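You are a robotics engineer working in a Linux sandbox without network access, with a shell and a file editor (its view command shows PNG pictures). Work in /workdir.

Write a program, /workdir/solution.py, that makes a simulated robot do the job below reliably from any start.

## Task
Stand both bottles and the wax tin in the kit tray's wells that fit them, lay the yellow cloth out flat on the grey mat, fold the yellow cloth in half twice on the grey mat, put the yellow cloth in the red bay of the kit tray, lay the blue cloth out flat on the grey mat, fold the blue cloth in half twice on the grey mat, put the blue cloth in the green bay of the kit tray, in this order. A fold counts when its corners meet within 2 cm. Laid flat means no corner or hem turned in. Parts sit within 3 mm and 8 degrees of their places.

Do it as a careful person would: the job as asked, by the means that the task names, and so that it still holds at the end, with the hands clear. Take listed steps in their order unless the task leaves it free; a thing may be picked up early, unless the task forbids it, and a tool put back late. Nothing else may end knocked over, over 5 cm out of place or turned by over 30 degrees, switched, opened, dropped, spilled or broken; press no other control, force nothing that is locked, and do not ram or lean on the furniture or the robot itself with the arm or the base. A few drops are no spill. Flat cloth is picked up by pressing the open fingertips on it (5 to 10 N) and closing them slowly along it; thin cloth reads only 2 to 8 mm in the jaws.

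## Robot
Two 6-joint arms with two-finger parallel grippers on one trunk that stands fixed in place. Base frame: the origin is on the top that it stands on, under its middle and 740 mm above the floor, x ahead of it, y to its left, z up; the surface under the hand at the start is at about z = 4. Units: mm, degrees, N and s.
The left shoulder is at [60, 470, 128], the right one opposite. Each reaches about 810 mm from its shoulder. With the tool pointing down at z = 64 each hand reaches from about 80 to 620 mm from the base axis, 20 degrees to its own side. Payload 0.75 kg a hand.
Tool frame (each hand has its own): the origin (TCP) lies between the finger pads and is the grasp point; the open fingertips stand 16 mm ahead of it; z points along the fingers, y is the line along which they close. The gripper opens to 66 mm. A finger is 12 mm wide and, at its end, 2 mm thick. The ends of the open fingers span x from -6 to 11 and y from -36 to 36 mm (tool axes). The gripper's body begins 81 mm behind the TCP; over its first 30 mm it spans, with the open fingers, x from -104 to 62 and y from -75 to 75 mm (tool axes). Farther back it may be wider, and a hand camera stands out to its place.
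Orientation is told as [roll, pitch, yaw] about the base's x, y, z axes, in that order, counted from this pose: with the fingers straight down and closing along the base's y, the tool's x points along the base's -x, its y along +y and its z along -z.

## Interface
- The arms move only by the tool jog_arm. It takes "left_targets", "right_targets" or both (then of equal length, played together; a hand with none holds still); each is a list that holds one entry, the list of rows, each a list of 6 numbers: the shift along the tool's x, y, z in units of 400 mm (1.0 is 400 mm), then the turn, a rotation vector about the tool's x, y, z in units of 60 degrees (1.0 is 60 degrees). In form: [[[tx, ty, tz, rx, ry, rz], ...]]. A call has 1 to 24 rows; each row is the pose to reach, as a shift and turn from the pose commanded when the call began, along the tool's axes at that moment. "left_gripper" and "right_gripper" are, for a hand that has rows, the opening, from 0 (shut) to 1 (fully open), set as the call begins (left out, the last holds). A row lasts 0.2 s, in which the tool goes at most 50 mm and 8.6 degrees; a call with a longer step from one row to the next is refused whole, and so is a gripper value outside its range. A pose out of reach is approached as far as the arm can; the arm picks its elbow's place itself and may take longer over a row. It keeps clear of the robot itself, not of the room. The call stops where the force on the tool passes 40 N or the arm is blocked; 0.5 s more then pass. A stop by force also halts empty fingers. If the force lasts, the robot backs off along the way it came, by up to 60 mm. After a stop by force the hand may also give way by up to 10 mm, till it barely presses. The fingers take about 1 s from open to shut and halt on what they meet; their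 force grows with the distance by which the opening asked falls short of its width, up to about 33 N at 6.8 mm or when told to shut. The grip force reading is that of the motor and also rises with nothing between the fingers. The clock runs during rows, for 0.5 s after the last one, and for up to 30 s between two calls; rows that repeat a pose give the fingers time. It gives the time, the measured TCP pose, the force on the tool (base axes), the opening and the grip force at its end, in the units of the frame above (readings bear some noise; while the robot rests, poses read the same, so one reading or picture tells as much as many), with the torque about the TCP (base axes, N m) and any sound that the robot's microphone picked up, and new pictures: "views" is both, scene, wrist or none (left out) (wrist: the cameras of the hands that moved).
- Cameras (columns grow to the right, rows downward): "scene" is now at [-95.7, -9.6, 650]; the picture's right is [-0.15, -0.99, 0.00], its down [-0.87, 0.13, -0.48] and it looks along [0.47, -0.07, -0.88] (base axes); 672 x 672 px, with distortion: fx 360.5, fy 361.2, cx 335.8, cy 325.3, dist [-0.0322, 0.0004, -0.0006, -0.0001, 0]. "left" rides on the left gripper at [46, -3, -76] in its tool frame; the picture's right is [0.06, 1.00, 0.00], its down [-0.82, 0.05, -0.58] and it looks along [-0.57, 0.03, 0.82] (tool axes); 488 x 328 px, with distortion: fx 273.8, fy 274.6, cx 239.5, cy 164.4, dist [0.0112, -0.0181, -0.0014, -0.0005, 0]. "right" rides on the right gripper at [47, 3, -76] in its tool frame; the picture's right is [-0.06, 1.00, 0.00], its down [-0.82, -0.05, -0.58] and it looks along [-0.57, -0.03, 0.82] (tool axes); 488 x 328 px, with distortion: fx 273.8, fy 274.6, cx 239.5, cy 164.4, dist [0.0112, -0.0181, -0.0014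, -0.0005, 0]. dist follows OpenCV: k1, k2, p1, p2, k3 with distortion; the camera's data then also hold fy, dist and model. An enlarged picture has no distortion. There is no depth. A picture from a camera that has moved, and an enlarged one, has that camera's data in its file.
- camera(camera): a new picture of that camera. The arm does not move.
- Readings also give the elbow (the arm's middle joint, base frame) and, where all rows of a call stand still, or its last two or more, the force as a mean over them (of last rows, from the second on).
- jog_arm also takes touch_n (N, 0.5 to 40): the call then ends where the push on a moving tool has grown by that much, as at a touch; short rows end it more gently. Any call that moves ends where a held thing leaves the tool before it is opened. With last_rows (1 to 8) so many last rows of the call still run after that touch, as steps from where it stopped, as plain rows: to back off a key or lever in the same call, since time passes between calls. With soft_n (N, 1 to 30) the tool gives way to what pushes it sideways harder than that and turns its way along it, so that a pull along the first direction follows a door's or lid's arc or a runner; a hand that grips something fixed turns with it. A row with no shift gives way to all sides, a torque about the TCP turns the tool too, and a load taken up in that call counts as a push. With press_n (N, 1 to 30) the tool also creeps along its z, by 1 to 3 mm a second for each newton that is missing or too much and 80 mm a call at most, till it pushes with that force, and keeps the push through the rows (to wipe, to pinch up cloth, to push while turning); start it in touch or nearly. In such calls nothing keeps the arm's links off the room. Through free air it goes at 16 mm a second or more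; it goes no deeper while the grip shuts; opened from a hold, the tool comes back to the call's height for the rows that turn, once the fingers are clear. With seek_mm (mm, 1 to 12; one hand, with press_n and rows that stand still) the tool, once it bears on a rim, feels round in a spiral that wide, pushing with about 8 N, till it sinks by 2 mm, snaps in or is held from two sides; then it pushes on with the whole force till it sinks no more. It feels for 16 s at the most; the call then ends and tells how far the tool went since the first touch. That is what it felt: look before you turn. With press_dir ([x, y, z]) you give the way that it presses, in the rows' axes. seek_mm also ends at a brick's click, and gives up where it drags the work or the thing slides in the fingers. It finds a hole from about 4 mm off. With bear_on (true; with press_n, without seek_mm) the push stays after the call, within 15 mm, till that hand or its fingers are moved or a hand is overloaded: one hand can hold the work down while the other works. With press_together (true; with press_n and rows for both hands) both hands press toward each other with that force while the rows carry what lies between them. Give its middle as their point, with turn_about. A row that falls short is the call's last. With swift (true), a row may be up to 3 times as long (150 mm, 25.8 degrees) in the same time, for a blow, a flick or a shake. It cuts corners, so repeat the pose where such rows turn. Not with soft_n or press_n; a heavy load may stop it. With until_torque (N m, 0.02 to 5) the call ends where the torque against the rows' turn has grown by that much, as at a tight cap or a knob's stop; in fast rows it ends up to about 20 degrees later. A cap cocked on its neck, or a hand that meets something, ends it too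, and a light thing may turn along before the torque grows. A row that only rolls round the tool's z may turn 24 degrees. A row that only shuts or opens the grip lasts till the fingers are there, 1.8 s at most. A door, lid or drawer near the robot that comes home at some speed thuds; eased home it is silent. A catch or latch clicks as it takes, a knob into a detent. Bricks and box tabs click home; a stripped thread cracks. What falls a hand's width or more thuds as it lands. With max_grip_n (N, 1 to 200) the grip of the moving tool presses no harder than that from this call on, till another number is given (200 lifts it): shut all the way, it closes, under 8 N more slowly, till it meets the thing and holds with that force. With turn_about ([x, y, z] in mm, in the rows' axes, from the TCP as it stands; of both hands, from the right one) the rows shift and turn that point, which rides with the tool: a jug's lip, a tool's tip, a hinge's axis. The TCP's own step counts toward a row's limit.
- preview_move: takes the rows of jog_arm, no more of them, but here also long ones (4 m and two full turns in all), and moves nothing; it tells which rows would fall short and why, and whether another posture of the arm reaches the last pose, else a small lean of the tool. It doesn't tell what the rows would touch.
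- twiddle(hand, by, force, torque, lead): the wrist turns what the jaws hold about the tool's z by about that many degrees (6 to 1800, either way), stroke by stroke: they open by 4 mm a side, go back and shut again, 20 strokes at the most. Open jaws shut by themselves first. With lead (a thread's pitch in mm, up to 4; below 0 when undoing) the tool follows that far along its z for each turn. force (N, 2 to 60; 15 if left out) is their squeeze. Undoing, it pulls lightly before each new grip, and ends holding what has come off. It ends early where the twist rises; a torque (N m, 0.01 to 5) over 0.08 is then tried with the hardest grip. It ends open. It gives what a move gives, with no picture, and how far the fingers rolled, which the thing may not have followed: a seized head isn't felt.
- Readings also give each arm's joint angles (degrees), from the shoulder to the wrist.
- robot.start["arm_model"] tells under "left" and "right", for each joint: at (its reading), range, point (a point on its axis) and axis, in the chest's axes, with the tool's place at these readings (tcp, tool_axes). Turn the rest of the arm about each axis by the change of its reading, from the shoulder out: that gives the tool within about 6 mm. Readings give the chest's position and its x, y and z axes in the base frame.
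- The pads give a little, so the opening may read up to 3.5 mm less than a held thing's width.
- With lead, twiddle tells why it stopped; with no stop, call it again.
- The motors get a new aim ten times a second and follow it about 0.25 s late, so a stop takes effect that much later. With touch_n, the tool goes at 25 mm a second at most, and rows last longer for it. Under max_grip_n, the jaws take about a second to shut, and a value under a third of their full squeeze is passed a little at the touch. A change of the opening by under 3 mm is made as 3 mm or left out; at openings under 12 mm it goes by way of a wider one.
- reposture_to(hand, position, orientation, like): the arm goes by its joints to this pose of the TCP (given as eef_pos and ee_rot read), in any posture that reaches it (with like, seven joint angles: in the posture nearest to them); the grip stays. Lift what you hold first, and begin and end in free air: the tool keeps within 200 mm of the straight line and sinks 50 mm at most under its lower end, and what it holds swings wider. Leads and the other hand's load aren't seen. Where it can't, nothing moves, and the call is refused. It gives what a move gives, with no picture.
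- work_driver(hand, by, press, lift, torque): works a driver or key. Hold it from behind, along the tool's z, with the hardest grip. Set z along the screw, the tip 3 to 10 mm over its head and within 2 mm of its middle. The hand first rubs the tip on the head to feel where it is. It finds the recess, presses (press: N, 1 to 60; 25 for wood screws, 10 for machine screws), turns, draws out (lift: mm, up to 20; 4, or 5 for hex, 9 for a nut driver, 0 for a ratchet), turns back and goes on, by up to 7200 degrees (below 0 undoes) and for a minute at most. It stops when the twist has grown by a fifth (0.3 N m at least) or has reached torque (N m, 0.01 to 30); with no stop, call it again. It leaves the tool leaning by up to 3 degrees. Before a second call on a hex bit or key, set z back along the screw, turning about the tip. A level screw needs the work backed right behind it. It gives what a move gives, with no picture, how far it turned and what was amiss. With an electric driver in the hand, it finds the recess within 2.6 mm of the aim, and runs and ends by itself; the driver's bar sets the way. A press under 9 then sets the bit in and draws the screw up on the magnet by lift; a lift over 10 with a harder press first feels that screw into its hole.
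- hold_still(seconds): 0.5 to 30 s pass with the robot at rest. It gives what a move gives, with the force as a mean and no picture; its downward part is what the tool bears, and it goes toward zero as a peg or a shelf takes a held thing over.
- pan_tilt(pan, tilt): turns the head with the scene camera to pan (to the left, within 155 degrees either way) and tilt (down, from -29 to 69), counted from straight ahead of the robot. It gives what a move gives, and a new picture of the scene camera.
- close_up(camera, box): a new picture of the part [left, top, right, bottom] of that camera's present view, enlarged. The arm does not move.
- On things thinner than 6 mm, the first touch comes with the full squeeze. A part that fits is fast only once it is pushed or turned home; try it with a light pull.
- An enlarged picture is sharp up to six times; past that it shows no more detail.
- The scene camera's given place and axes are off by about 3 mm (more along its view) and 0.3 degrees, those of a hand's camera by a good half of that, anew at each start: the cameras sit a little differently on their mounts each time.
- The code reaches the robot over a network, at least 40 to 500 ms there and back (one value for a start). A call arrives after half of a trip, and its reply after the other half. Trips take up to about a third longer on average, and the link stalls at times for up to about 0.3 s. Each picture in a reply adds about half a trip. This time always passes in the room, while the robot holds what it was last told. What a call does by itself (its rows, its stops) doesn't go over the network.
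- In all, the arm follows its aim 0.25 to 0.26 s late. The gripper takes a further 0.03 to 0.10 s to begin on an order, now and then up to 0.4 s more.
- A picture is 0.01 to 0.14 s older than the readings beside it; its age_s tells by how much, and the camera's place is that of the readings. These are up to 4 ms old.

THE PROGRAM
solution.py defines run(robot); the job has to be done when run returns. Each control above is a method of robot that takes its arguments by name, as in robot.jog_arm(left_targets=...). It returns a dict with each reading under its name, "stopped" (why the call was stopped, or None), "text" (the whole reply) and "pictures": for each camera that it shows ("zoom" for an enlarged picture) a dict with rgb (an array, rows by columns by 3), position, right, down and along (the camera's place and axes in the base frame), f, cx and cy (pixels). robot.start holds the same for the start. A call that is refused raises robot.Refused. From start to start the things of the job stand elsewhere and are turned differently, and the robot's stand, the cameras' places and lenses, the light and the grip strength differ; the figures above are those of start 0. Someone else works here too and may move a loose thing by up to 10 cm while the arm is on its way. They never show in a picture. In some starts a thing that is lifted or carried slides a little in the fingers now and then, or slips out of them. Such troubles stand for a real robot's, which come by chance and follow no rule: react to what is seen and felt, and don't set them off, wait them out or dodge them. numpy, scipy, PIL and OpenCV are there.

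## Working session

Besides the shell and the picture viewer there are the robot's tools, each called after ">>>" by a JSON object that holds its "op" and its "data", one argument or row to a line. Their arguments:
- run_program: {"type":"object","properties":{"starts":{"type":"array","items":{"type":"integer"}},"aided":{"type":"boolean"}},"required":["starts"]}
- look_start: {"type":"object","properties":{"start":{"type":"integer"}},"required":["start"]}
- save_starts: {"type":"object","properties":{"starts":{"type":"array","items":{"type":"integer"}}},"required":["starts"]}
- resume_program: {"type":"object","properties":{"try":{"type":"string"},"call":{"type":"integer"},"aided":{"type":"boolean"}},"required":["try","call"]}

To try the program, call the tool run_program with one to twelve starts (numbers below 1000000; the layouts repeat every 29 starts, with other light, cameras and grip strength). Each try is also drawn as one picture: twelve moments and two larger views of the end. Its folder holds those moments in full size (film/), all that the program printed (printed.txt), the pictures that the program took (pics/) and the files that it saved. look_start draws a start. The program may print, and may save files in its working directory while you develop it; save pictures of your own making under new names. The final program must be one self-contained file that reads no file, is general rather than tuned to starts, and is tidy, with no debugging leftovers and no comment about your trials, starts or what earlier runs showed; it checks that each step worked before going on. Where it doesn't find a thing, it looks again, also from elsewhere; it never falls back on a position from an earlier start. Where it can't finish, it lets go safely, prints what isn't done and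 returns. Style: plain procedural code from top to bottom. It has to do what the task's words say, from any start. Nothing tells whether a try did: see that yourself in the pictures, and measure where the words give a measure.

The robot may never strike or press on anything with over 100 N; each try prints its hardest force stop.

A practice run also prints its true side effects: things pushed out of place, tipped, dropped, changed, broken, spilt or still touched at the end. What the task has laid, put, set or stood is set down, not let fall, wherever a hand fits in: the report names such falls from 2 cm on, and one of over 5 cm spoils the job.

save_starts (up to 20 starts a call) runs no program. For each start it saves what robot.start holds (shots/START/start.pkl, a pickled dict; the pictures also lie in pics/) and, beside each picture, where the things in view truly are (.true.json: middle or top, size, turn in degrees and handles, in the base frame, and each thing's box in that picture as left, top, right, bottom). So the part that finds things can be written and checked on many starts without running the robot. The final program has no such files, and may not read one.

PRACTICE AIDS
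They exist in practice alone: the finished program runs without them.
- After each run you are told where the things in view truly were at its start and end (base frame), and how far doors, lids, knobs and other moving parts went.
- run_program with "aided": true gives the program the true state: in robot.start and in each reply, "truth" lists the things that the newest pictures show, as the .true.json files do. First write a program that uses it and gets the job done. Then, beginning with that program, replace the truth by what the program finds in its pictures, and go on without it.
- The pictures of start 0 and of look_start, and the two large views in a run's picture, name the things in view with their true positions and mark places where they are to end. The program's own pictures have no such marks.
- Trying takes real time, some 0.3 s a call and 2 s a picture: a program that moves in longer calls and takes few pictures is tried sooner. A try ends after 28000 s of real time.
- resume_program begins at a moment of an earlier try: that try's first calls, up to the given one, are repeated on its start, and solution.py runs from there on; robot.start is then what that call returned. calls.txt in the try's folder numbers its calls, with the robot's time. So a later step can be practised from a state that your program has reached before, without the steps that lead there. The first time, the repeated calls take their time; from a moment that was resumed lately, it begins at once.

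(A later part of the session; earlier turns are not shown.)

```bash
cd /workdir; cat src/p2_sight.py
```

```text
# ---------------------------------------------------------------- cameras

def project(camera, points):
    offset = np.asarray(points, float) - camera["position"]
    depth = np.maximum(offset @ camera["along"], 1.0)
    x, y = offset @ camera["right"] / depth, offset @ camera["down"] / depth
    if "dist" in camera:
        k1, k2, p1, p2, k3 = camera["dist"]
        r = np.minimum(x * x + y * y, 2.5)
        swell = 1 + r * (k1 + r * (k2 + r * k3))
        x, y = (x * swell + 2 * p1 * x * y + p2 * (r + 2 * x * x),
                y * swell + 2 * p2 * x * y + p1 * (r + 2 * y * y))
    return np.stack([camera["cx"] + camera["f"] * x, camera["cy"] + camera.get("fy", camera["f"]) * y], -1)


def rays(camera, pixels):
    pixels = np.asarray(pixels, float)
    lens = np.array([[camera["f"], 0, camera["cx"]], [0, camera.get("fy", camera["f"]), camera["cy"]], [0, 0, 1]])
    flat = cv2.undistortPoints(pixels.reshape(-1, 1, 2), lens, np.asarray(camera.get("dist", np.zeros(5)), float))
    flat = flat.reshape(pixels.shape)
    return flat[..., :1] * camera["right"] + flat[..., 1:] * camera["down"] + camera["along"]


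def on_plane(camera, pixels, z):
    """The points at height z that the pixels show."""
    way = rays(camera, pixels)
    return camera["position"] + way * ((z - camera["position"][2]) / way[..., 2])[..., None]


def sample(image, pixels, method=cv2.INTER_LINEAR):
    pixels = np.clip(pixels, -1e4, 1e4).astype(np.float32)
    return cv2.remap(image, pixels[..., 0], pixels[..., 1], method)


def grid(low, high, z, step):
    """Points of a level rectangle: rows run along x, columns along y."""
    x, y = np.meshgrid(np.arange(low[0], high[0], step), np.arange(low[1], high[1], step), indexing="ij")
    return np.stack([x, y, np.full(x.shape, float(z))], -1)


def nudged(camera, by):
    """The camera shifted by by[:3] and turned by by[3:]."""
    turn = turn_by(by[3:6])
    return dict(camera, position=camera["position"] + by[:3], **{k: turn @ camera[k] for k in ("right", "down", "along")})


def scene_picture():
    return nudged(state["robot"].camera(camera="scene")["pictures"]["scene"], state["scene error"])


def scene_zoom(points, margin=12):
    """An enlarged scene picture that shows all these points."""
    pixels = project(state["scene"], points).reshape(-1, 2)
    size = min(max(np.ptp(pixels, axis=0).max() + 2 * margin, 112), 660)
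    corner = np.clip((pixels.min(0) + pixels.max(0) - size) / 2, 0, 671 - size)
    box = [int(v) for v in np.r_[corner, corner + size]]
    return nudged(state["robot"].close_up(camera="scene", box=box)["pictures"]["zoom"], state["scene error"])


def hand_view(hand, picture):
    """A hand camera's picture, with the joint readings and the camera's nominal place in the tool."""
    place, axes = read_tool(hand)
    mount = dict(picture, position=axes.T @ (picture["position"] - place),
                 **{k: axes.T @ picture[k] for k in ("right", "down", "along")})
    return {"hand": hand, "joints": read_joints(hand), "mount": mount}


def view_camera(view, errors=None):
    """The true camera of a hand view."""
    errors = state["arm"][view["hand"]]["errors"] if errors is None else errors
    place, axes = true_tool(view["hand"], view["joints"], errors)
    mount = nudged(view["mount"], errors[11:17])
    return dict(mount, position=place + axes @ mount["position"],
                **{k: axes @ mount[k] for k in ("right", "down", "along")})


def finger_mask(view):
    """The pixels of a hand view that its open fingers may hide."""
    mount = view["mount"]
    mask = np.zeros(mount["rgb"].shape[:2], np.uint8)
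    for side in (-1, 1):
        outline = [[11, 29, 21], [-10, 29, 21], [-24, 33, -40], [-40, 33, -62], [-30, 90, -70], [15, 75, -22]]
        cv2.fillPoly(mask, [project(mount, np.array(outline) * [1, side, 1]).astype(np.int32)], 1)
    return mask


# ---------------------------------------------------------------- colours

GREY, WOOD, RED, GREEN = 1, 2, 3, 4


def balanced(camera):
    """The picture without its colour cast, and its hue (degrees), saturation and value."""
    image = cv2.GaussianBlur(camera["rgb"].astype(np.float32), (0, 0), 0.6) + 1
    some = image[::4, ::4].reshape(-1, 3)
    top = some.max(1)
    greys = some[(top - some.min(1) < 0.25 * top) & (top > 45) & (top < 245)]
    if len(greys) > 100:
        cast = np.median(greys / greys.mean(1, keepdims=True), 0) / [0.99, 0.99, 1.02]
        image = image / cast.astype(np.float32)
    return image, *cv2.split(cv2.cvtColor(image / 255, cv2.COLOR_RGB2HSV))


def materials(camera):
    image, hue, saturation, value = balanced(camera)
    labels = np.zeros(hue.shape, np.uint8)
    labels[saturation < 0.28] = GREY
    labels[(hue > 15) & (hue < 40) & (saturation > 0.3) & (value > 0.2)] = WOOD
    labels[((hue > 330) | (hue < 5)) & (saturation > 0.3) & (value > 0.15)] = RED
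    labels[(hue > 110) & (hue < 175) & (saturation > 0.2) & (value > 0.15)] = GREEN
    return image, labels


def biggest(mask):
    count, labels, stats, _ = cv2.connectedComponentsWithStats(mask.astype(np.uint8))
    return labels == 1 + stats[1:, cv2.CC_STAT_AREA].argmax() if count > 1 else np.zeros(mask.shape, bool)


def opened(mask, size):
    disc = cv2.getStructuringElement(cv2.MORPH_ELLIPSE, (size, size))
    return cv2.morphologyEx(mask.astype(np.uint8), cv2.MORPH_OPEN, disc) > 0


# ---------------------------------------------------------------- the mat and the tray as landmarks

MAT_SIZE, MAT_TOP = 330.0, 4.0
TRAY_SIZE, TRAY_TOP, TRAY_FLOOR = (360.0, 256.0), 23.0, 5.0
BAY_SIZE = (171.0, 177.0)
BAYS = {RED: (-88.5, 33.5), GREEN: (88.5, 33.5)}
EDGE_CONTRAST = {GREY: (0.33, 0.33, 0.33), WOOD: (1, 0, -1), RED: (0, 1, -0.6), GREEN: (1, -0.8, 0)}


def box_edges(middle, size, top, foot, material, hollow=False):
    """Points round a box or a recess. Each is x, y, the way out of the solid, top, foot and material."""
    corners = np.array([[1, 1], [-1, 1], [-1, -1], [1, -1], [1, 1]]) * np.array(size) / 2 + middle
    points = []
    for a, b in zip(corners[:-1], corners[1:]):
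        along, margin = unit(b - a), 18 if hollow else 8
        out = np.array([along[1], -along[0]]) * (-1 if hollow else 1)
        for p in np.linspace(a + margin * along, b - margin * along, int(distance(a, b) / 9)):
            points.append([*p, *out, top, foot, material])
    return np.array(points)


MAT_EDGES = box_edges((0, 0), (MAT_SIZE, MAT_SIZE), MAT_TOP, MAT_TOP - 1, GREY)
TRAY_EDGES = np.vstack([box_edges((0, 0), TRAY_SIZE, TRAY_TOP, 0, WOOD)]
                       + [box_edges(BAYS[felt], BAY_SIZE, TRAY_TOP, TRAY_FLOOR, felt, True) for felt in BAYS])


def placed(points, spot):
    """Points given in the frame of a thing that lies at spot (x, y, turn)."""
    return np.asarray(points, float) @ turn_z(spot[2])[:2, :2].T + spot[:2]


def landmarks(mat, tray):
    return np.vstack([np.c_[placed(edges[:, :2], spot), placed(edges[:, 2:4], [0, 0, spot[2]]), edges[:, 4:]]
                      for edges, spot in ((MAT_EDGES, mat), (TRAY_EDGES, tray))])


def outline_points(edges, camera):
    """Where the colour changes at each edge point: at the foot if the wall faces the camera, else at the top."""
    facing = ((camera["position"][:2] - edges[:, :2]) * edges[:, 2:4]).sum(1) > 0
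    return np.c_[edges[:, :2], np.where(facing, edges[:, 5], edges[:, 4])]


def find_edges(camera, image, labels, edges, width, hidden=None):
    """Look for each edge point within width pixels. Returns those found, their pixels and their normals."""
    points = outline_points(edges, camera)
    out = np.c_[edges[:, 2:4], np.zeros(len(edges))]
    pixels = project(camera, points)
    along = project(camera, points + np.cross(out, [0, 0, 1])) - pixels
    normals = np.c_[along[:, 1], -along[:, 0]] / (np.linalg.norm(along, axis=1)[:, None] + 1e-9)
    normals *= np.sign((normals * (project(camera, points + out) - pixels)).sum(1))[:, None]
    steps = np.arange(-width - 3, width + 3.01, 0.5)
    probes = pixels[:, None] + steps[None, :, None] * normals[:, None]
    visible = np.ones(labels.shape, np.uint8) if hidden is None else 1 - hidden
    seen = sample(cv2.erode(visible, np.ones((3, 3)), borderValue=0), probes, cv2.INTER_NEAREST) > 0
    colours, kinds = sample(image, probes), sample(labels, probes, cv2.INTER_NEAREST)
    material = edges[:, 6].astype(int)[:, None]
    level = (colours * np.array([EDGE_CONTRAST[m] for m in material[:, 0]])[:, None]).sum(2)
    drop = level[:, 5:-7] - level[:, 7:-5]
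    inner, outer = kinds[:, 1:-11], kinds[:, 11:-1]
    fits = np.select([material == GREY, material == WOOD],
                     [(inner == GREY) & (outer == GREY) & (level[:, 1:-11] > 1.3 * level[:, 11:-1]),
                      (inner == WOOD) & (outer <= GREY)], (inner == WOOD) & (outer == material))
    score = np.where(fits & seen[:, :-12] & seen[:, 12:], drop, 0)
    row, best = np.arange(len(edges)), score.argmax(1).clip(1, score.shape[1] - 2)
    before, peak, after = drop[row, best - 1], drop[row, best], drop[row, best + 1]
    offset = steps[6:-6][best] + 0.25 * (before - after) / np.minimum(before - 2 * peak + after, -1e-6)
    sight = points - camera["position"]
    found = ((score[row, best] > 4) & (peak >= before) & (peak >= after)
             & (sight @ camera["along"] > 0.55 * np.linalg.norm(sight, axis=1)))
    return found, (pixels + normals * offset[:, None])[found], normals[found]


def fit_landmarks(pictures, model, guess, spread, widths):
    """Fit the numbers that model turns into (cameras, edges) so that the edges match the pictures.

    pictures holds (image, labels, hidden) for each camera, spread how far each number may be from its guess.
    Returns the numbers and the count of edge points that agree with them.
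    """
    numbers, spread = np.r_[guess, 0.0], np.r_[spread, 0.3]
    for width in widths:
        cameras, edges = model(numbers)
        matches = [find_edges(camera, image, labels, edges, width, hidden)
                   for camera, (image, labels, hidden) in zip(cameras, pictures)]
        scale = max(0.4, width / 8)

        def misfit(x):
            cameras, edges = model(x)
            miss = np.concatenate([((project(camera, outline_points(edges[found], camera)) - pixels) * normals).sum(1)
                                   for camera, (found, pixels, normals) in zip(cameras, matches)]) + x[-1]
            return np.r_[np.sign(miss) * np.sqrt(np.log1p((miss / scale) ** 2)) / 3, (x - np.r_[guess, 0]) / spread]

        fit = least_squares(misfit, numbers, x_scale=spread, max_nfev=12)
        numbers = fit.x
    return numbers[:-1], int((np.abs(fit.fun[:-len(numbers)]) < 0.4).sum())


def rough_landmarks(camera):
    """Places of the mat and the tray from their colours alone, or None."""
    image, labels = materials(camera)
    points = grid((40, -700), (720, 450), MAT_TOP, 2.0)
    pixels = project(camera, points)
    kinds, light = sample(labels, pixels, cv2.INTER_NEAREST), sample(image, pixels).mean(2)
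    bays = [points[biggest(opened(kinds == felt, 5))][:, :2] for felt in (RED, GREEN)]
    table = np.median(light[kinds == GREY])
    bright = biggest(opened((kinds == GREY) & (light > 1.45 * table), 15))
    if min(len(bays[0]), len(bays[1])) < 2500 or bright.sum() < 12000:
        return None
    middle, _, turn = cv2.minAreaRect(points[bright][:, :2].astype(np.float32))
    red, green = bays[0].mean(0), bays[1].mean(0)
    tray_turn = heading(green - red)
    tray = placed([0, -BAYS[RED][1]], np.r_[(red + green) / 2, tray_turn])
    return np.r_[middle, wrap(turn, 90)], np.r_[tray, tray_turn]


def square_of(spot, size, z):
    corners = placed(np.array([[1, 1], [-1, 1], [-1, -1], [1, -1]]) * np.array(size) / 2, spot)
    return np.c_[corners, np.full(4, z)]


def survey():
    """Aim the head, find the mat and the tray, and level the scene camera on them."""
    state["scene error"] = np.zeros(6)
    for pan, tilt in ((-8, 50), (-20, 56), (5, 45)):
        state["reply"] = state["robot"].pan_tilt(pan=pan, tilt=tilt)
        state["scene"] = state["reply"]["pictures"]["scene"]
        rough = rough_landmarks(state["scene"])
        if rough is None:
            continue
        cameras = [scene_zoom(square_of(rough[0], (MAT_SIZE, MAT_SIZE), 0)), scene_zoom(square_of(rough[1], TRAY_SIZE, 0))]
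        numbers, agreeing = fit_landmarks(
            [(*materials(camera), None) for camera in cameras],
            lambda x: ([nudged(camera, x[:6]) for camera in cameras], landmarks(x[6:9], x[9:12])),
            np.r_[np.zeros(6), rough[0], rough[1]], [2, 2, 4, 0.3, 0.3, 0.2, 30, 30, 10, 30, 30, 10], (40, 16, 6, 3))
        if agreeing > 200:
            state["scene error"], state["mat"], state["tray"] = numbers[:6], numbers[6:9], numbers[9:12]
            state["scene"] = nudged(state["scene"], numbers[:6])
            return
    raise GiveUp("the mat and the kit tray were not found")


# ---------------------------------------------------------------- calibration of the hands

ERROR_SPREAD = np.r_[1.0, 1.0, 1.5, 4.0, 3.0, 3.0, 7.0, 7.0, 3.0, 0.2, 0.2, 2.0, 2.0, 2.0, 0.2, 0.2, 0.2]


def gazing(hand, target, yaw, slant, far, roll=0.0):
    """A pose whose camera faces yaw and sees target from far away, slant degrees from straight down."""
    lean = (slant - 35) * toward(yaw) + roll * toward(yaw + 90)
    p = pose((0, 0), 0, yaw, lean)
    mount = state["mount"][hand]
    axes = axes_of(p)
    look = unit(mount["along"] - 0.15 * mount["down"])
    p[:3] = np.asarray(target, float) - far * axes @ look - axes @ mount["position"]
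    return facing(hand, p)


def calibration_poses(hand):
    """Views of the mat and the tray from all sides that the hand can reach."""
    mat, tray = np.r_[state["mat"][:2], 0], np.r_[state["tray"][:2], 0]
    if hand == "left":
        wishes = [(mat, 40, 10, 400), (mat + [60, 40, 0], 0, 35, 380), (mat, -50, 30, 420),
                  (mat + [0, -130, 0], -90, 45, 370), (mat + [-90, -60, 0], -130, 20, 340), (mat + [-40, 40, 0], -175, 8, 380)]
    else:
        wishes = [(tray + [0, -40, 0], -50, 15, 300), (tray + [70, -30, 0], 0, 35, 270), (tray + [-50, -30, 0], 60, 20, 280),
                  (mat + [60, -100, 0], 45, 40, 360), (mat + [-40, -80, 0], 100, 25, 370), (tray + [-20, 40, 0], 160, 10, 330)]
    poses = []
    for target, yaw, slant, far in wishes:
        options = [gazing(hand, target, yaw, slant + more, far - less, roll)
                   for less in (0, 40, 80) for more in (0, 10, -10, 20)
                   for roll in (0, 12 * np.sin(np.radians(outward(hand, target) - yaw)),
                                28 * np.sin(np.radians(outward(hand, target) - yaw)))]
        poses += [p for p in options if p[2] > 165 and reachable(hand, p, 20)][:1]
    return poses


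def calibrate_hand(hand):
    """Find how the hand truly lies against its readings, from what its camera sees of the mat and the tray."""
    edges, views = landmarks(state["mat"], state["tray"]), []
    for attempt in range(2):
        for p in calibration_poses(hand):
            travel({hand: shifted(p, [0, 0, 10 * attempt])}, {hand: FULL_GAP})
            stay([hand], 1, views="wrist")
            views.append(hand_view(hand, state["reply"]["pictures"][hand]))
        errors, agreeing = fit_landmarks(
            [(*materials(view["mount"]), finger_mask(view)) for view in views],
            lambda x: ([view_camera(view, x) for view in views], edges), np.zeros(17), ERROR_SPREAD, (40, 20, 8, 4, 3))
        if agreeing > 60 * len(views):
            state["arm"][hand]["errors"] = errors
            resync(hand)
            park(hand)
            return
    raise GiveUp(f"the {hand} hand could not be calibrated")
```

```bash
cd /workdir; cat src/p4_cloth.py src/p5_hold.py
```

```text
# ---------------------------------------------------------------- seeing cloth

CLOTH_SIZE = {"yellow": 253.0, "blue": 253.0}


def region_mask(camera, corners):
    """The pixels that show the inside of a polygon."""
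    border = np.vstack([np.linspace(a, b, 12) for a, b in zip(corners, np.roll(corners, -1, 0))])
    mask = np.zeros(camera["rgb"].shape[:2], np.uint8)
    return cv2.fillPoly(mask, [project(camera, border).round().astype(np.int32)], 1) > 0


def free_table():
    """The table to the left of the tray."""
    near, far = placed([[-TRAY_SIZE[0] / 2, TRAY_SIZE[1] / 2 + 4], [TRAY_SIZE[0] / 2, TRAY_SIZE[1] / 2 + 4]], state["tray"])
    return np.insert([[10, near[1]], near, far, [745, far[1]], [745, 560], [10, 560]], 2, 0, 1)


def cloth_mask(camera, colour, region):
    _, hue, saturation, value = balanced(camera)
    if colour == "yellow":
        mask = (hue > 34) & (hue < 85) & (saturation > 0.24) & (value > 0.15)
    else:
        mask = (hue > 195) & (hue < 240) & (saturation > 0.22) & (value > 0.12)
    return biggest(opened(mask & region_mask(camera, region), 3))


def cloth_shape(camera, colour, z, region):
    """The cloth's outline at height z (anticlockwise, a point each mm), its area and its tips; None if unseen."""
    mask = cloth_mask(camera, colour, region)
    if mask.sum() < 300:
        return None
    contour = max(cv2.findContours(mask.astype(np.uint8), cv2.RETR_EXTERNAL, cv2.CHAIN_APPROX_NONE)[0], key=len)
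    ring = on_plane(camera, gaussian_filter1d(contour[:, 0].astype(float), 1.2, axis=0, mode="wrap"), z)[:, :2]
    area = cv2.contourArea(ring.astype(np.float32), True)
    ring = ring[::1 if area > 0 else -1]
    ring = np.vstack([ring, ring[:1]])
    walked = np.r_[0, np.cumsum(np.linalg.norm(np.diff(ring, axis=0), axis=1))]
    outline = np.stack([np.interp(np.arange(walked[-1]), walked, ring[:, k]) for k in (0, 1)], 1)
    light = cv2.GaussianBlur(camera["rgb"].astype(np.float32).mean(2), (0, 0), 1.5)
    shape = {"outline": outline, "area": abs(area), "middle": on_plane(camera, np.argwhere(mask)[::7, ::-1], z).mean(0)[:2]}
    shape["tips"] = find_tips(outline, lambda points: sample(light, project(camera, np.insert(points, 2, z, -1))))
    return shape


def fit_line(points):
    """A point on the best line through the points, its way from the first to the last, and the scatter."""
    middle = points.mean(0)
    _, spread, axes = np.linalg.svd(points - middle, full_matrices=False)
    return middle, axes[0] * np.sign(axes[0] @ (points[-1] - points[0])), spread[1] / np.sqrt(len(points))


def cross(a, b):
    return a[..., 0] * b[..., 1] - a[..., 1] * b[..., 0]


def crossing(first, second):
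    return first[0] + first[1] * cross(second[0] - first[0], second[1]) / (cross(first[1], second[1]) + 1e-9)


def find_tips(outline, light_at):
    """The pointed places of an outline. Each is rated by how much it looks like a corner of one flat layer."""
    ahead, behind = np.roll(outline, -16, 0) - outline, np.roll(outline, 16, 0) - outline
    angles = np.degrees(np.arctan2(cross(ahead, behind), (ahead * behind).sum(1))) % 360
    tips = []
    for index in np.flatnonzero((angles == minimum_filter1d(angles, 25, mode="wrap")) & (angles < 140)):
        sides = [fit_line(outline.take(index + way * np.arange(5, 28), 0, mode="wrap")) for way in (1, -1)]
        place, angle = outline[index], (heading(sides[1][1]) - heading(sides[0][1])) % 360
        blunt = distance(crossing(*sides), place)
        spokes = toward(heading(sides[0][1]) + angle * np.linspace(0.18, 0.82, 9)).T
        light = light_at(place + np.arange(9, 34, 2)[:, None, None] * spokes)
        uneven = np.std(light) / np.mean(light)
        flaws = [(angle - 90) / 16, max(blunt - 1.2, 0) / 1.6, (sides[0][2] + sides[1][2]) / 1.2, uneven / 0.05]
        tips.append({"place": place, "index": index, "angle": angle, "sides": [side[1] for side in sides], "flaws": flaws,
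                     "inward": toward(heading(sides[0][1]) + angle / 2), "clean": 1 / (1 + np.sum(np.square(flaws)) / 2)})
    return tips


def quadrilateral(outline):
    """The corners (near left, near right, far right, far left) where the outline's four main sides cross."""
    corners = cv2.boxPoints(cv2.minAreaRect(outline.astype(np.float32))).astype(float)
    corners = corners[np.argsort([(heading(corner - corners.mean(0)) - 90) % 360 for corner in corners])]
    for band in (30, 12, 5):
        lines = []
        for a, b in zip(corners, np.roll(corners, -1, 0)):
            along, off = (outline - a) @ unit(b - a) / distance(a, b), cross(unit(b - a), outline - a)
            near = np.flatnonzero((np.abs(along - 0.5) < 0.38) & (np.abs(off) < band))
            lines.append(fit_line(outline[near[np.argsort(along[near])]]) if len(near) > 20 else (a, unit(b - a)))
        corners = np.array([crossing(lines[k - 1], lines[k]) for k in range(4)])
    return corners


def squared_up(shape):
    """Add to a shape its quadrilateral, the sides' lengths, and how far the outline strays from corners and sides."""
    corners, outline = quadrilateral(shape["outline"]), shape["outline"]
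    ends = list(zip(corners, np.roll(corners, -1, 0)))
    off = np.min([cross(unit(b - a), outline - a) for a, b in ends], 0)
    from_corners = np.linalg.norm(outline[:, None] - corners, axis=2)
    return dict(shape, corners=corners, sides=np.array([distance(a, b) for a, b in ends]), missing=from_corners.min(0),
                ragged=np.abs(off[from_corners.min(1) > 25]).max(initial=0))


def see_cloth(colour, lift=1.5):
    """The shape of a cloth that lies on the table, from an enlarged picture."""
    park(*HANDS)
    for _ in range(3):
        rough = cloth_shape(scene_picture(), colour, MAT_TOP, free_table())
        if rough:
            camera = scene_zoom(np.insert(rough["outline"], 2, MAT_TOP, 1))
            shape = cloth_shape(camera, colour, surface(rough["middle"]) + lift, free_table())
            if shape and shape["area"] > 0.1 * CLOTH_SIZE[colour] ** 2:
                report(colour, squared_up(shape))
                return squared_up(shape)
    raise GiveUp(f"the {colour} cloth was not found")


# ---------------------------------------------------------------- holding cloth

HAND_BOXES = np.array([[[-20, -36, -45], [15, 36, 16]], [[-45, -62, -81], [68, 62, -45]],
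                       [[-45, -75, -135], [68, 75, -81]], [[-122, -28, -150], [-45, 28, -81]],
                       [[-50, -50, -240], [50, 50, -135]]], float)
HAND_POINTS = np.vstack([np.stack(np.meshgrid(*np.linspace(*box, 4).T), -1).reshape(-1, 3) for box in HAND_BOXES])
OPTION = {}


def clearance(poses):
    """Room between the two grippers."""
    room = []
    for a, b in ((poses["left"], poses["right"]), (poses["right"], poses["left"])):
        points = ((HAND_POINTS @ axes_of(a).T + a[:3] - b[:3]) @ axes_of(b))[:, None]
        outside = np.maximum(np.maximum(HAND_BOXES[:, 0] - points, points - HAND_BOXES[:, 1]), 0)
        room.append(np.linalg.norm(outside, axis=2).min())
    return min(room)


def surface(place):
    """Height of the top under a place: the mat or the table."""
    mat = state["mat"]
    local = turn_z(-mat[2])[:2, :2] @ (np.asarray(place)[:2] - mat[:2])
    return MAT_TOP if np.abs(local).max() < MAT_SIZE / 2 else 0.0


def tip_pose(point, yaw, lean=(0.0, 0.0)):
    """The pose whose fingertips are at point."""
    p = pose(point, point[2], yaw, lean)
    return shifted(p, -TIP * axes_of(p)[:, 2])


def tip_of(p):
    return p[:3] + TIP * axes_of(p)[:, 2]


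def holding_pose(hand, point, yaw, least=0):
    """Fingertips at point, leaning away from the shoulder no more than the reach asks."""
    out = outward(hand, point)
    for lean in range(least, 76, 3):
        p = tip_pose(point, np.clip(yaw, out - 160, out + 160), lean * toward(out))
        if reachable(hand, p, 14):
            break
    return p


def holding_poses(points, yaws):
    """Poses for both hands, leaning apart as far as they need."""
    for least in range(0, 46, 5):
        poses = {hand: holding_pose(hand, points[hand], yaws[hand], least) for hand in HANDS}
        if clearance(poses) > 20:
            break
    return poses


def pinch_pose(hand, place, yaw, least=0):
    """Both fingertips level on the top at place, or None if that is out of reach."""
    out = outward(hand, place)
    yaw = out + wrap(yaw - out)
    way = toward(yaw) * np.sign(toward(yaw) @ toward(out))
    for lean in range(least, 41, 4):
        slant = np.sin(np.radians(lean))
        p = tip_pose(np.r_[place[:2] + 12 * slant * way, surface(place) + 6 * slant], yaw, lean * way)
        if reachable(hand, p, 14) and reachable(hand, shifted(p, [0, 0, 70]), 4):
            return p
    return None


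def laying_pose(hand, point, yaw, inward, slant):
    """Fingertips at point, slanting along inward, where the cloth lies, as far as the reach allows."""
    out = outward(hand, point)
    yaw = out + wrap(yaw - out)
    options = [(slant - roll + 0.8 * lean, roll * inward + lean * toward(out)) for roll in np.linspace(slant, 0, 4) for lean in range(0, 41, 4)]
    for _, lean in sorted(options, key=lambda option: option[0]):
        p = tip_pose(point, yaw, lean)
        if reachable(hand, p, 14) and (HAND_POINTS[64:] @ axes_of(p)[2]).min() + p[2] > TRAY_TOP + 6:
            return p
    return holding_pose(hand, point, yaw)


def press(hands, rows, gaps=None, force=5, **options):
    stay(hands, rows, gaps, press_n=force, **options)


def descend(poses, heights, **options):
    """Come down over the poses by way of these heights, making up for the joints' lag on each leg."""
    for height in heights:
        for hand in poses:
            resync(hand)
        move({hand: shifted(p, [0, 0, height]) for hand, p in poses.items()}, pace=max(8, height * 1.5), **(options if height == heights[-1] else {}))


def pinch(poses, widths):
    """Press the open fingertips on the cloth and close them along it. True if each hand then holds cloth."""
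    travel({hand: shifted(p, [0, 0, 70]) for hand, p in poses.items()}, widths)
    descend(poses, (32, 14, -2))
    press(poses, 3)
    state["pressed"] = {hand: where(hand) for hand in poses}
    press(poses, 2, dict.fromkeys(poses, 0), views=OPTION.get("views"))
    return holds(poses)


def holds(hands):
    return all(gap(hand) > 0.25 for hand in hands)


def rise(hands, by=80):
    move({hand: shifted(state["aim"][hand], [0, 0, by]) for hand in hands}, pace=20)


def let_go(hands):
    """Lower the hands to the top, open them and draw them up."""
    high = [hand for hand in hands if tip_of(where(hand))[2] > 20]
    if high:
        move({hand: holding_pose(hand, np.r_[tip_of(state["aim"][hand])[:2], 10], state["aim"][hand][3]) for hand in high}, pace=20)
    stay(hands, 3, dict.fromkeys(hands, 24))
    rise(hands)


def jaw_line(p, inward):
    """The level direction along which the jaws close, counted the way that inward points."""
    line = unit(axes_of(p)[:2, 1])
    return line * np.sign(line @ inward)


def set_down(poses, inwards, stroke=20):
    """Bring the held edges down to their poses, open the jaws a little and stroke the edges flat outwards."""
    descend(poses, (8, 0))
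    stay(poses, 1, dict.fromkeys(poses, 13))
    move({hand: shifted(state["aim"][hand], -stroke * jaw_line(p, inwards[hand])) for hand, p in poses.items()}, pace=7)
    press(poses, 1, force=3, views=OPTION.get("views"))
    rise(poses)


def pull_taut():
    """Draw the hands apart until the cloth between them is taut. Returns how far apart the fingertips then are."""
    for hand in ("left", "right", "left"):
        before = where(hand)
        apart = axes_of(state["aim"][hand]).T @ [0, SIDE[hand], 0]
        stay([hand], 14, press_n=2, press_dir=apart.round(4).tolist())
        if distance(before, where(hand)) < 25:
            break
    return distance(*[tip_of(where(hand)) for hand in HANDS])
```

```bash
cd /workdir; cat src/p6_spread.py src/p7_fold.py
```

```text
# ---------------------------------------------------------------- spreading a cloth

def bite_of(tip):
    """How far inside and outside a tip the two fingers come down."""
    return (24.0, 10.0) if tip["clean"] > 0.45 else (30.0, 14.0)


def corner_pinches(hand, tip):
    """The ways in which a hand can pinch a tip of the cloth, as (cost, pose), best first."""
    bite = bite_of(tip)
    place = tip["place"] + tip["inward"] * (bite[0] - bite[1]) / 2
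    ways = []
    for skew in (0, 25, -25, 50, -50):
        for yaw in heading(tip["inward"]) + skew + np.array([90, -90]):
            for least in (0, 24):
                p = pinch_pose(hand, place, yaw, least)
                if p is not None:
                    ways.append((abs(skew) / 25 + np.linalg.norm(p[4:]) / 30 + abs(p[3] - outward(hand, place)) / 200, p))
    return sorted(ways, key=lambda way: way[0])


def pair_pinch(tips, turns):
    """The cost and the poses at which the two hands can pinch their tips together and then turn by so much; or None."""
    ways = {hand: [(cost, p) for cost, p in corner_pinches(hand, tips[hand])
                   if abs(p[3] + turns[hand] - outward(hand, state["mat"][:2] + [0, 110 * SIDE[hand]])) < 140] for hand in HANDS}
    for cost, left, right in sorted(((a[0] + b[0], a[1], b[1]) for a in ways["left"] for b in ways["right"]), key=lambda way: way[0]):
        if clearance({"left": left, "right": right}) > 12:
            return cost, {"left": left, "right": right}
    return None


def pair_merit(a, b, size, round_trip):
    """How likely two tips are neighbouring corners of the cloth."""
    far, way = distance(a["place"], b["place"]), unit(b["place"] - a["place"])
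    facing_each_other = min(max(side @ way for side in a["sides"]), max(-side @ way for side in b["sides"]))
    merit = a["clean"] * b["clean"] * (0.5 + 0.5 * np.clip((facing_each_other - 0.7) / 0.25, 0, 1))
    walk = abs(wrap(a["index"] - b["index"], round_trip))
    return merit * (0.2 if far > 1.08 * size else np.interp(walk / size, [0.7, 0.92], [0.2, 1]))


def best_pair(shape, tips, size):
    """The best two tips that the hands can take together: (merit, tips, poses), or None."""
    pairs = [(pair_merit(a, b, size, len(shape["outline"])), a, b) for a in tips for b in tips
             if a["place"][1] - b["place"][1] > -0.25 * distance(a["place"], b["place"]) and distance(a["place"], b["place"]) > 100]
    best = None
    for merit, a, b in sorted(pairs, key=lambda pair: -pair[0])[:10]:
        if best and best[0] > merit:
            break
        way = pair_pinch({"left": a, "right": b}, dict.fromkeys(HANDS, wrap(90 - heading(a["place"] - b["place"]))))
        if way and (not best or merit / (1 + way[0] / 4) > best[0]):
            best = merit / (1 + way[0] / 4), {"left": a, "right": b}, way[1]
    return best


def corner_tips(shape):
    """The corners of a shape's quadrilateral as tips."""
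    corners, tips = shape["corners"], []
    for k, corner in enumerate(corners):
        sides = [unit(corners[k - 3] - corner), unit(corners[k - 1] - corner)]
        tips.append({"place": corner, "sides": sides, "inward": unit(sum(sides)), "clean": 1 / (1 + (shape["missing"][k] / 20) ** 2),
                     "index": np.linalg.norm(shape["outline"] - corner, axis=1).argmin()})
    return tips


def hang_and_trail(shape, size):
    """Lift the cloth by one tip so that it falls open, and draw it out across the mat."""
    options = [(tip["clean"] / (1 + cost / 4), hand, tip, p) for tip in shape["tips"] for hand in HANDS
               for cost, p in corner_pinches(hand, tip)[:1]]
    if not options:
        raise GiveUp("the cloth is out of reach")
    _, hand, tip, p = max(options, key=lambda option: option[0])
    if not pinch({hand: p}, {hand: sum(bite_of(tip))}):
        let_go([hand])
        return []
    mat = state["mat"]
    tail, head = (np.array([215, -110]), np.array([370, 190])) if hand == "left" else (np.array([220, 170]), mat[:2] + [70, -120])
    yaw = outward(hand, head) + wrap(p[3] + heading(tail - head) - heading(tip["inward"]) - outward(hand, head))
    yaw = np.clip(yaw, outward(hand, head) - 110, outward(hand, head) + 110)
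    long = 1.36 * size
    move({hand: [shifted(p, [0, 0, 60]), holding_pose(hand, [*(0.8 * p[:2] + 0.2 * tail), long], (p[3] + yaw) / 2),
                 holding_pose(hand, [*tail, long + 20], yaw)]}, pace=30, rest=3)
    move({hand: [holding_pose(hand, [*(tail + share * (head - tail)), z], yaw)
                 for share, z in ((0.2, long - 70), (0.75, 70), (1, 25))]}, pace=25)
    set_down({hand: holding_pose(hand, [*head, surface(head) + 5], yaw)}, {hand: unit(tail - head)})
    return [(head + 10 * unit(head - tail), tip["clean"])]


def through(*steps, **options):
    """Move both hands through steps, each of which holds a pose for each hand."""
    return move({hand: [step[hand] for step in steps] for hand in steps[0]}, **options)


def stretch_and_lay(shape, tips, poses, size):
    """Lift the cloth by two tips, stretch it between the hands and draw it down on the mat."""
    if not pinch(poses, {hand: sum(bite_of(tips[hand])) for hand in HANDS}):
        let_go(HANDS)
        return []
    mat = state["mat"]
    ends = {hand: tip_of(poses[hand])[:2] for hand in HANDS}
    between, across = (ends["left"] + ends["right"]) / 2, ends["left"] - ends["right"]
    turn, span = wrap(90 - heading(across)), np.linalg.norm(across)
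    way = -np.sign(cross(shape["middle"] - between, across))

    def both(middle, z, apart, share=1.0):
        half = apart / 2 * toward(90 - (1 - share) * turn)
        return holding_poses({hand: np.r_[middle + SIDE[hand] * half, z] for hand in HANDS},
                             {hand: poses[hand][3] + share * turn for hand in HANDS})

    over, high = np.array([np.clip(mat[0], 300, 360), mat[1]]), size + 30
    through(*[both(between + share * (over - between), z, span - 16, share)
              for share, z in ((0, 90), (0.25, 190), (0.5, high - 20), (0.75, high), (1, high))], pace=30)
    span = pull_taut() - 4
    middle = np.array([min(mat[0], 372), max(np.clip(-35, mat[1] - 22, mat[1] + 22), mat[1] + span / 2 - 135)])
    start, end = middle - [way * (size / 2 + 35), 0], middle + [way * (size / 2 - 17), 0]
    print("   SPAN", round(span), "way", way)
    through(both(start - [way * 15, 0], high, span), pace=25, rest=3)
    places = {hand: end + [0, SIDE[hand] * span / 2] for hand in HANDS}
    inwards = {hand: unit([-way, -SIDE[hand]]) for hand in HANDS}

    def laying(z):
        return {hand: laying_pose(hand, np.r_[places[hand], z], poses[hand][3] + turn, inwards[hand], 0) for hand in HANDS}

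    downs = laying(MAT_TOP + 5)
    through(*[both(start + share * (end - start), z, span) for share, z in ((0.05, size - 25), (0.25, size - 60), (0.75, 65))], pace=20)
    if clearance(downs) < 10:
        through(both(end, 22, span), pace=20)
        let_go(HANDS)
    else:
        through({hand: shifted(p, [0, 0, 16]) for hand, p in downs.items()}, pace=20)
        set_down(downs, inwards)
    return [(places[hand] - 15 * inwards[hand], tips[hand]["clean"] * (1 if span > size - 70 else 0.4)) for hand in HANDS]


def on_mat(points, margin=0.0):
    mat = state["mat"]
    return np.abs((np.asarray(points) - mat[:2]) @ turn_z(mat[2])[:2, :2]).max() < MAT_SIZE / 2 - margin


def nearly_flat(shape, size):
    return np.abs(shape["sides"] / size - 1).max() < 0.08 and shape["area"] > 0.88 * size ** 2


def lies_flat(shape, size):
    return (np.abs(shape["sides"] / size - 1).max() < 0.03 and shape["ragged"] < 8 and shape["missing"].max() < 14
            and on_mat(shape["corners"]))


def spread(colour, rounds=8):
    size, known = CLOTH_SIZE[colour], []
    for _ in range(rounds):
        shape = see_cloth(colour)
        if nearly_flat(shape, size):
            return shape
        for tip in shape["tips"]:
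            tip["clean"] = max([tip["clean"]] + [0.7 * clean for place, clean in known if distance(place, tip["place"]) < 30])
        pair = best_pair(shape, shape["tips"], size)
        print("   PAIR", pair and ([t["place"].round().tolist() for t in pair[1].values()], round(pair[0], 3)))
        if pair and (known or pair[0] > 0.1):
            known = stretch_and_lay(shape, pair[1], pair[2], size)
        else:
            known = hang_and_trail(shape, size)
    return see_cloth(colour)


# ---------------------------------------------------------------- folding and stowing a cloth

def swing(start, end, share):
    """The point on a fold's arc."""
    along, up = (1 - np.cos(np.pi * share)) / 2, np.sin(np.pi * share)
    return np.r_[start + along * (end - start), MAT_TOP + 0.42 * distance(start, end) * up]


def edge_at(shape, place, inward):
    """Where the outline crosses the line through place along inward."""
    offset = shape["outline"] - place
    near = (np.abs(cross(inward, offset)) < 6) & (np.abs(offset @ inward) < 30)
    return place + inward * np.median(offset[near] @ inward) if near.any() else place


def fold_across(colour, shape):
    """Lay the far edge on the near one, with both hands."""
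    near_left, near_right, far_right, far_left = shape["corners"]
    far, near = unit(far_right - far_left), unit(near_right - near_left)
    inward, back = np.array([far[1], -far[0]]), np.array([-near[1], near[0]])
    depth, outside, aside = 22, 9, 36
    spots = {"left": far_left + aside * far, "right": far_right - aside * far}
    poses = {hand: pinch_pose(hand, edge_at(shape, spots[hand], inward) + inward * (depth - outside) / 2, heading(-far * SIDE[hand])) for hand in HANDS}
    if not pinch(poses, dict.fromkeys(HANDS, depth + outside)):
        let_go(HANDS)
        return False
    starts = {hand: tip_of(state["pressed"][hand])[:2] + inward * (depth + outside) / 2 for hand in HANDS}
    offsets = {hand: starts[hand] - (far_left + far_right) / 2 for hand in HANDS}
    ends = {hand: (near_left + near_right) / 2 + (offset @ far + OPTION["skew"]) * near + (offset @ inward) * back for hand, offset in offsets.items()}
    arc = [holding_poses({hand: swing(starts[hand], ends[hand], share) for hand in HANDS}, {hand: poses[hand][3] for hand in HANDS})
           for share in (0.12, 0.25, 0.37, 0.5, 0.63, 0.75)]
    downs = {hand: holding_pose(hand, np.r_[ends[hand], MAT_TOP + 7], poses[hand][3]) for hand in HANDS}
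    through(*arc, {hand: shifted(p, [0, 0, 20]) for hand, p in downs.items()}, pace=15)
    set_down(downs, dict.fromkeys(HANDS, back))
    return True


def scoop(edges, inwards, roll, depth, mode, force=8, outside=8):
    """Take all layers of an edge."""
    width, poses = depth + outside, {}
    for hand, edge in edges.items():
        place, inward = edge + inwards[hand] * (depth - outside) / 2, inwards[hand]
        yaw = min((heading(inward) + 90, heading(inward) - 90), key=lambda yaw: abs(wrap(yaw - outward(hand, place))))
        poses[hand] = facing(hand, tip_pose(np.r_[place, MAT_TOP + width / 2 * np.sin(np.radians(roll))], yaw, roll * inward))
    travel({hand: shifted(p, [0, 0, 70]) for hand, p in poses.items()}, dict.fromkeys(poses, width))
    descend(poses, (32, 14, -2))
    press(poses, 3, force=force)
    state["pressed"] = pressed = {hand: where(hand) for hand in poses}
    sink = np.sin(np.radians(roll))
    if mode == "plain":
        press(poses, 2, dict.fromkeys(poses, 0), force=force)
    elif mode == "follow":
        follow({hand: [shifted(state["aim"][hand], np.r_[(width / 2 + 4) * inwards[hand], -sink * width / 2 - 2] * share) for share in (0.7, 1, 1)]
                for hand in poses}, dict.fromkeys(poses, 0), press_n=force)
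    elif mode == "staged":
        for opening in ((width + 14) / 2, 14, 0):
            paths = {}
            for hand in poses:
                gone = (where(hand) - pressed[hand])[:2] @ inwards[hand]
                paths[hand] = [shifted(where(hand), np.r_[((width - opening) / 2 - gone + 2) * inwards[hand], -sink * (gap(hand) - opening) / 2 - 1])]
            follow(paths, dict.fromkeys(poses, opening), press_n=force)
    stay(poses, 1, views=OPTION.get("views"))
    return holds(poses)


def fold_along(colour, shape):
    """Lay the right end of the folded cloth on its left end."""
    near_left, near_right, far_right, far_left = shape["corners"]
    start, end = near_right + 0.42 * (far_right - near_right), near_left + 0.42 * (far_left - near_left)
    way = unit(end - start)
    roll, depth, mode = OPTION["scoop"]
    if not scoop({"right": edge_at(shape, start, way)}, {"right": way}, roll, depth, mode):
        let_go(["right"])
        return False
    held = tip_of(where("right"))[:2]
    depth = (held - start) @ way
    start, end, yaw = held, held + way * (distance(start, end) - 2 * depth), state["aim"]["right"][3]
    arc = [holding_pose("right", swing(start, end, share), yaw) for share in (0.12, 0.25, 0.37, 0.5, 0.63, 0.75)]
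    down = holding_pose("right", np.r_[end, MAT_TOP + 10], yaw)
    move({"right": arc[:4]}, pace=15, views="wrist")
    scene_zoom(np.insert(shape["corners"], 2, 0, 1))
    tell(colour + " cloth")
    move({"right": arc[4:] + [shifted(down, [0, 0, 20])]}, pace=15)
    set_down({"right": down}, {"right": -way})
    return True


def stow(colour, shape, felt):
    """Take the folded cloth by its spine and draw it into its bay."""
    near_left, near_right, far_right, far_left = shape["corners"]
    spine, along = (near_right + far_right) / 2, unit(far_right - near_right)
    inward = np.array([-along[1], along[0]])
    if not scoop({"right": edge_at(shape, spine, inward)}, {"right": inward}, *OPTION["scoop"]):
        let_go(["right"])
        return False
    held, tray = tip_of(where("right"))[:2], state["tray"]
    back = toward(tray[2] + 90)
    end = placed(BAYS[felt], tray) - back * ((shape["corners"].mean(0) - held) @ inward - 4)
    yaw = state["aim"]["right"][3] + wrap(heading(back) - heading(inward))
    if OPTION["lift"]:
        route = [np.r_[held + 10 * inward, 60], np.r_[held + 30 * inward, 150], np.r_[end + 230 * back, 150], np.r_[end + 200 * back, 90]]
    else:
        route = [np.r_[held - 10 * inward, 35]]
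    route += [np.r_[end + 170 * back, 48], np.r_[end + 50 * back, 48]]
    down = facing("right", tip_pose(np.r_[end, TRAY_FLOOR + 10], yaw, -15 * back))
    move({"right": [holding_pose("right", point, yaw) for point in route[:-1]]}, pace=20)
    scene_zoom(np.insert([end + 300 * back, end - 50 * back], 2, 0, 1))
    move({"right": [holding_pose("right", route[-1], yaw), shifted(down, [0, 0, 16])]}, pace=20)
    set_down({"right": down}, {"right": back})
    return True
```

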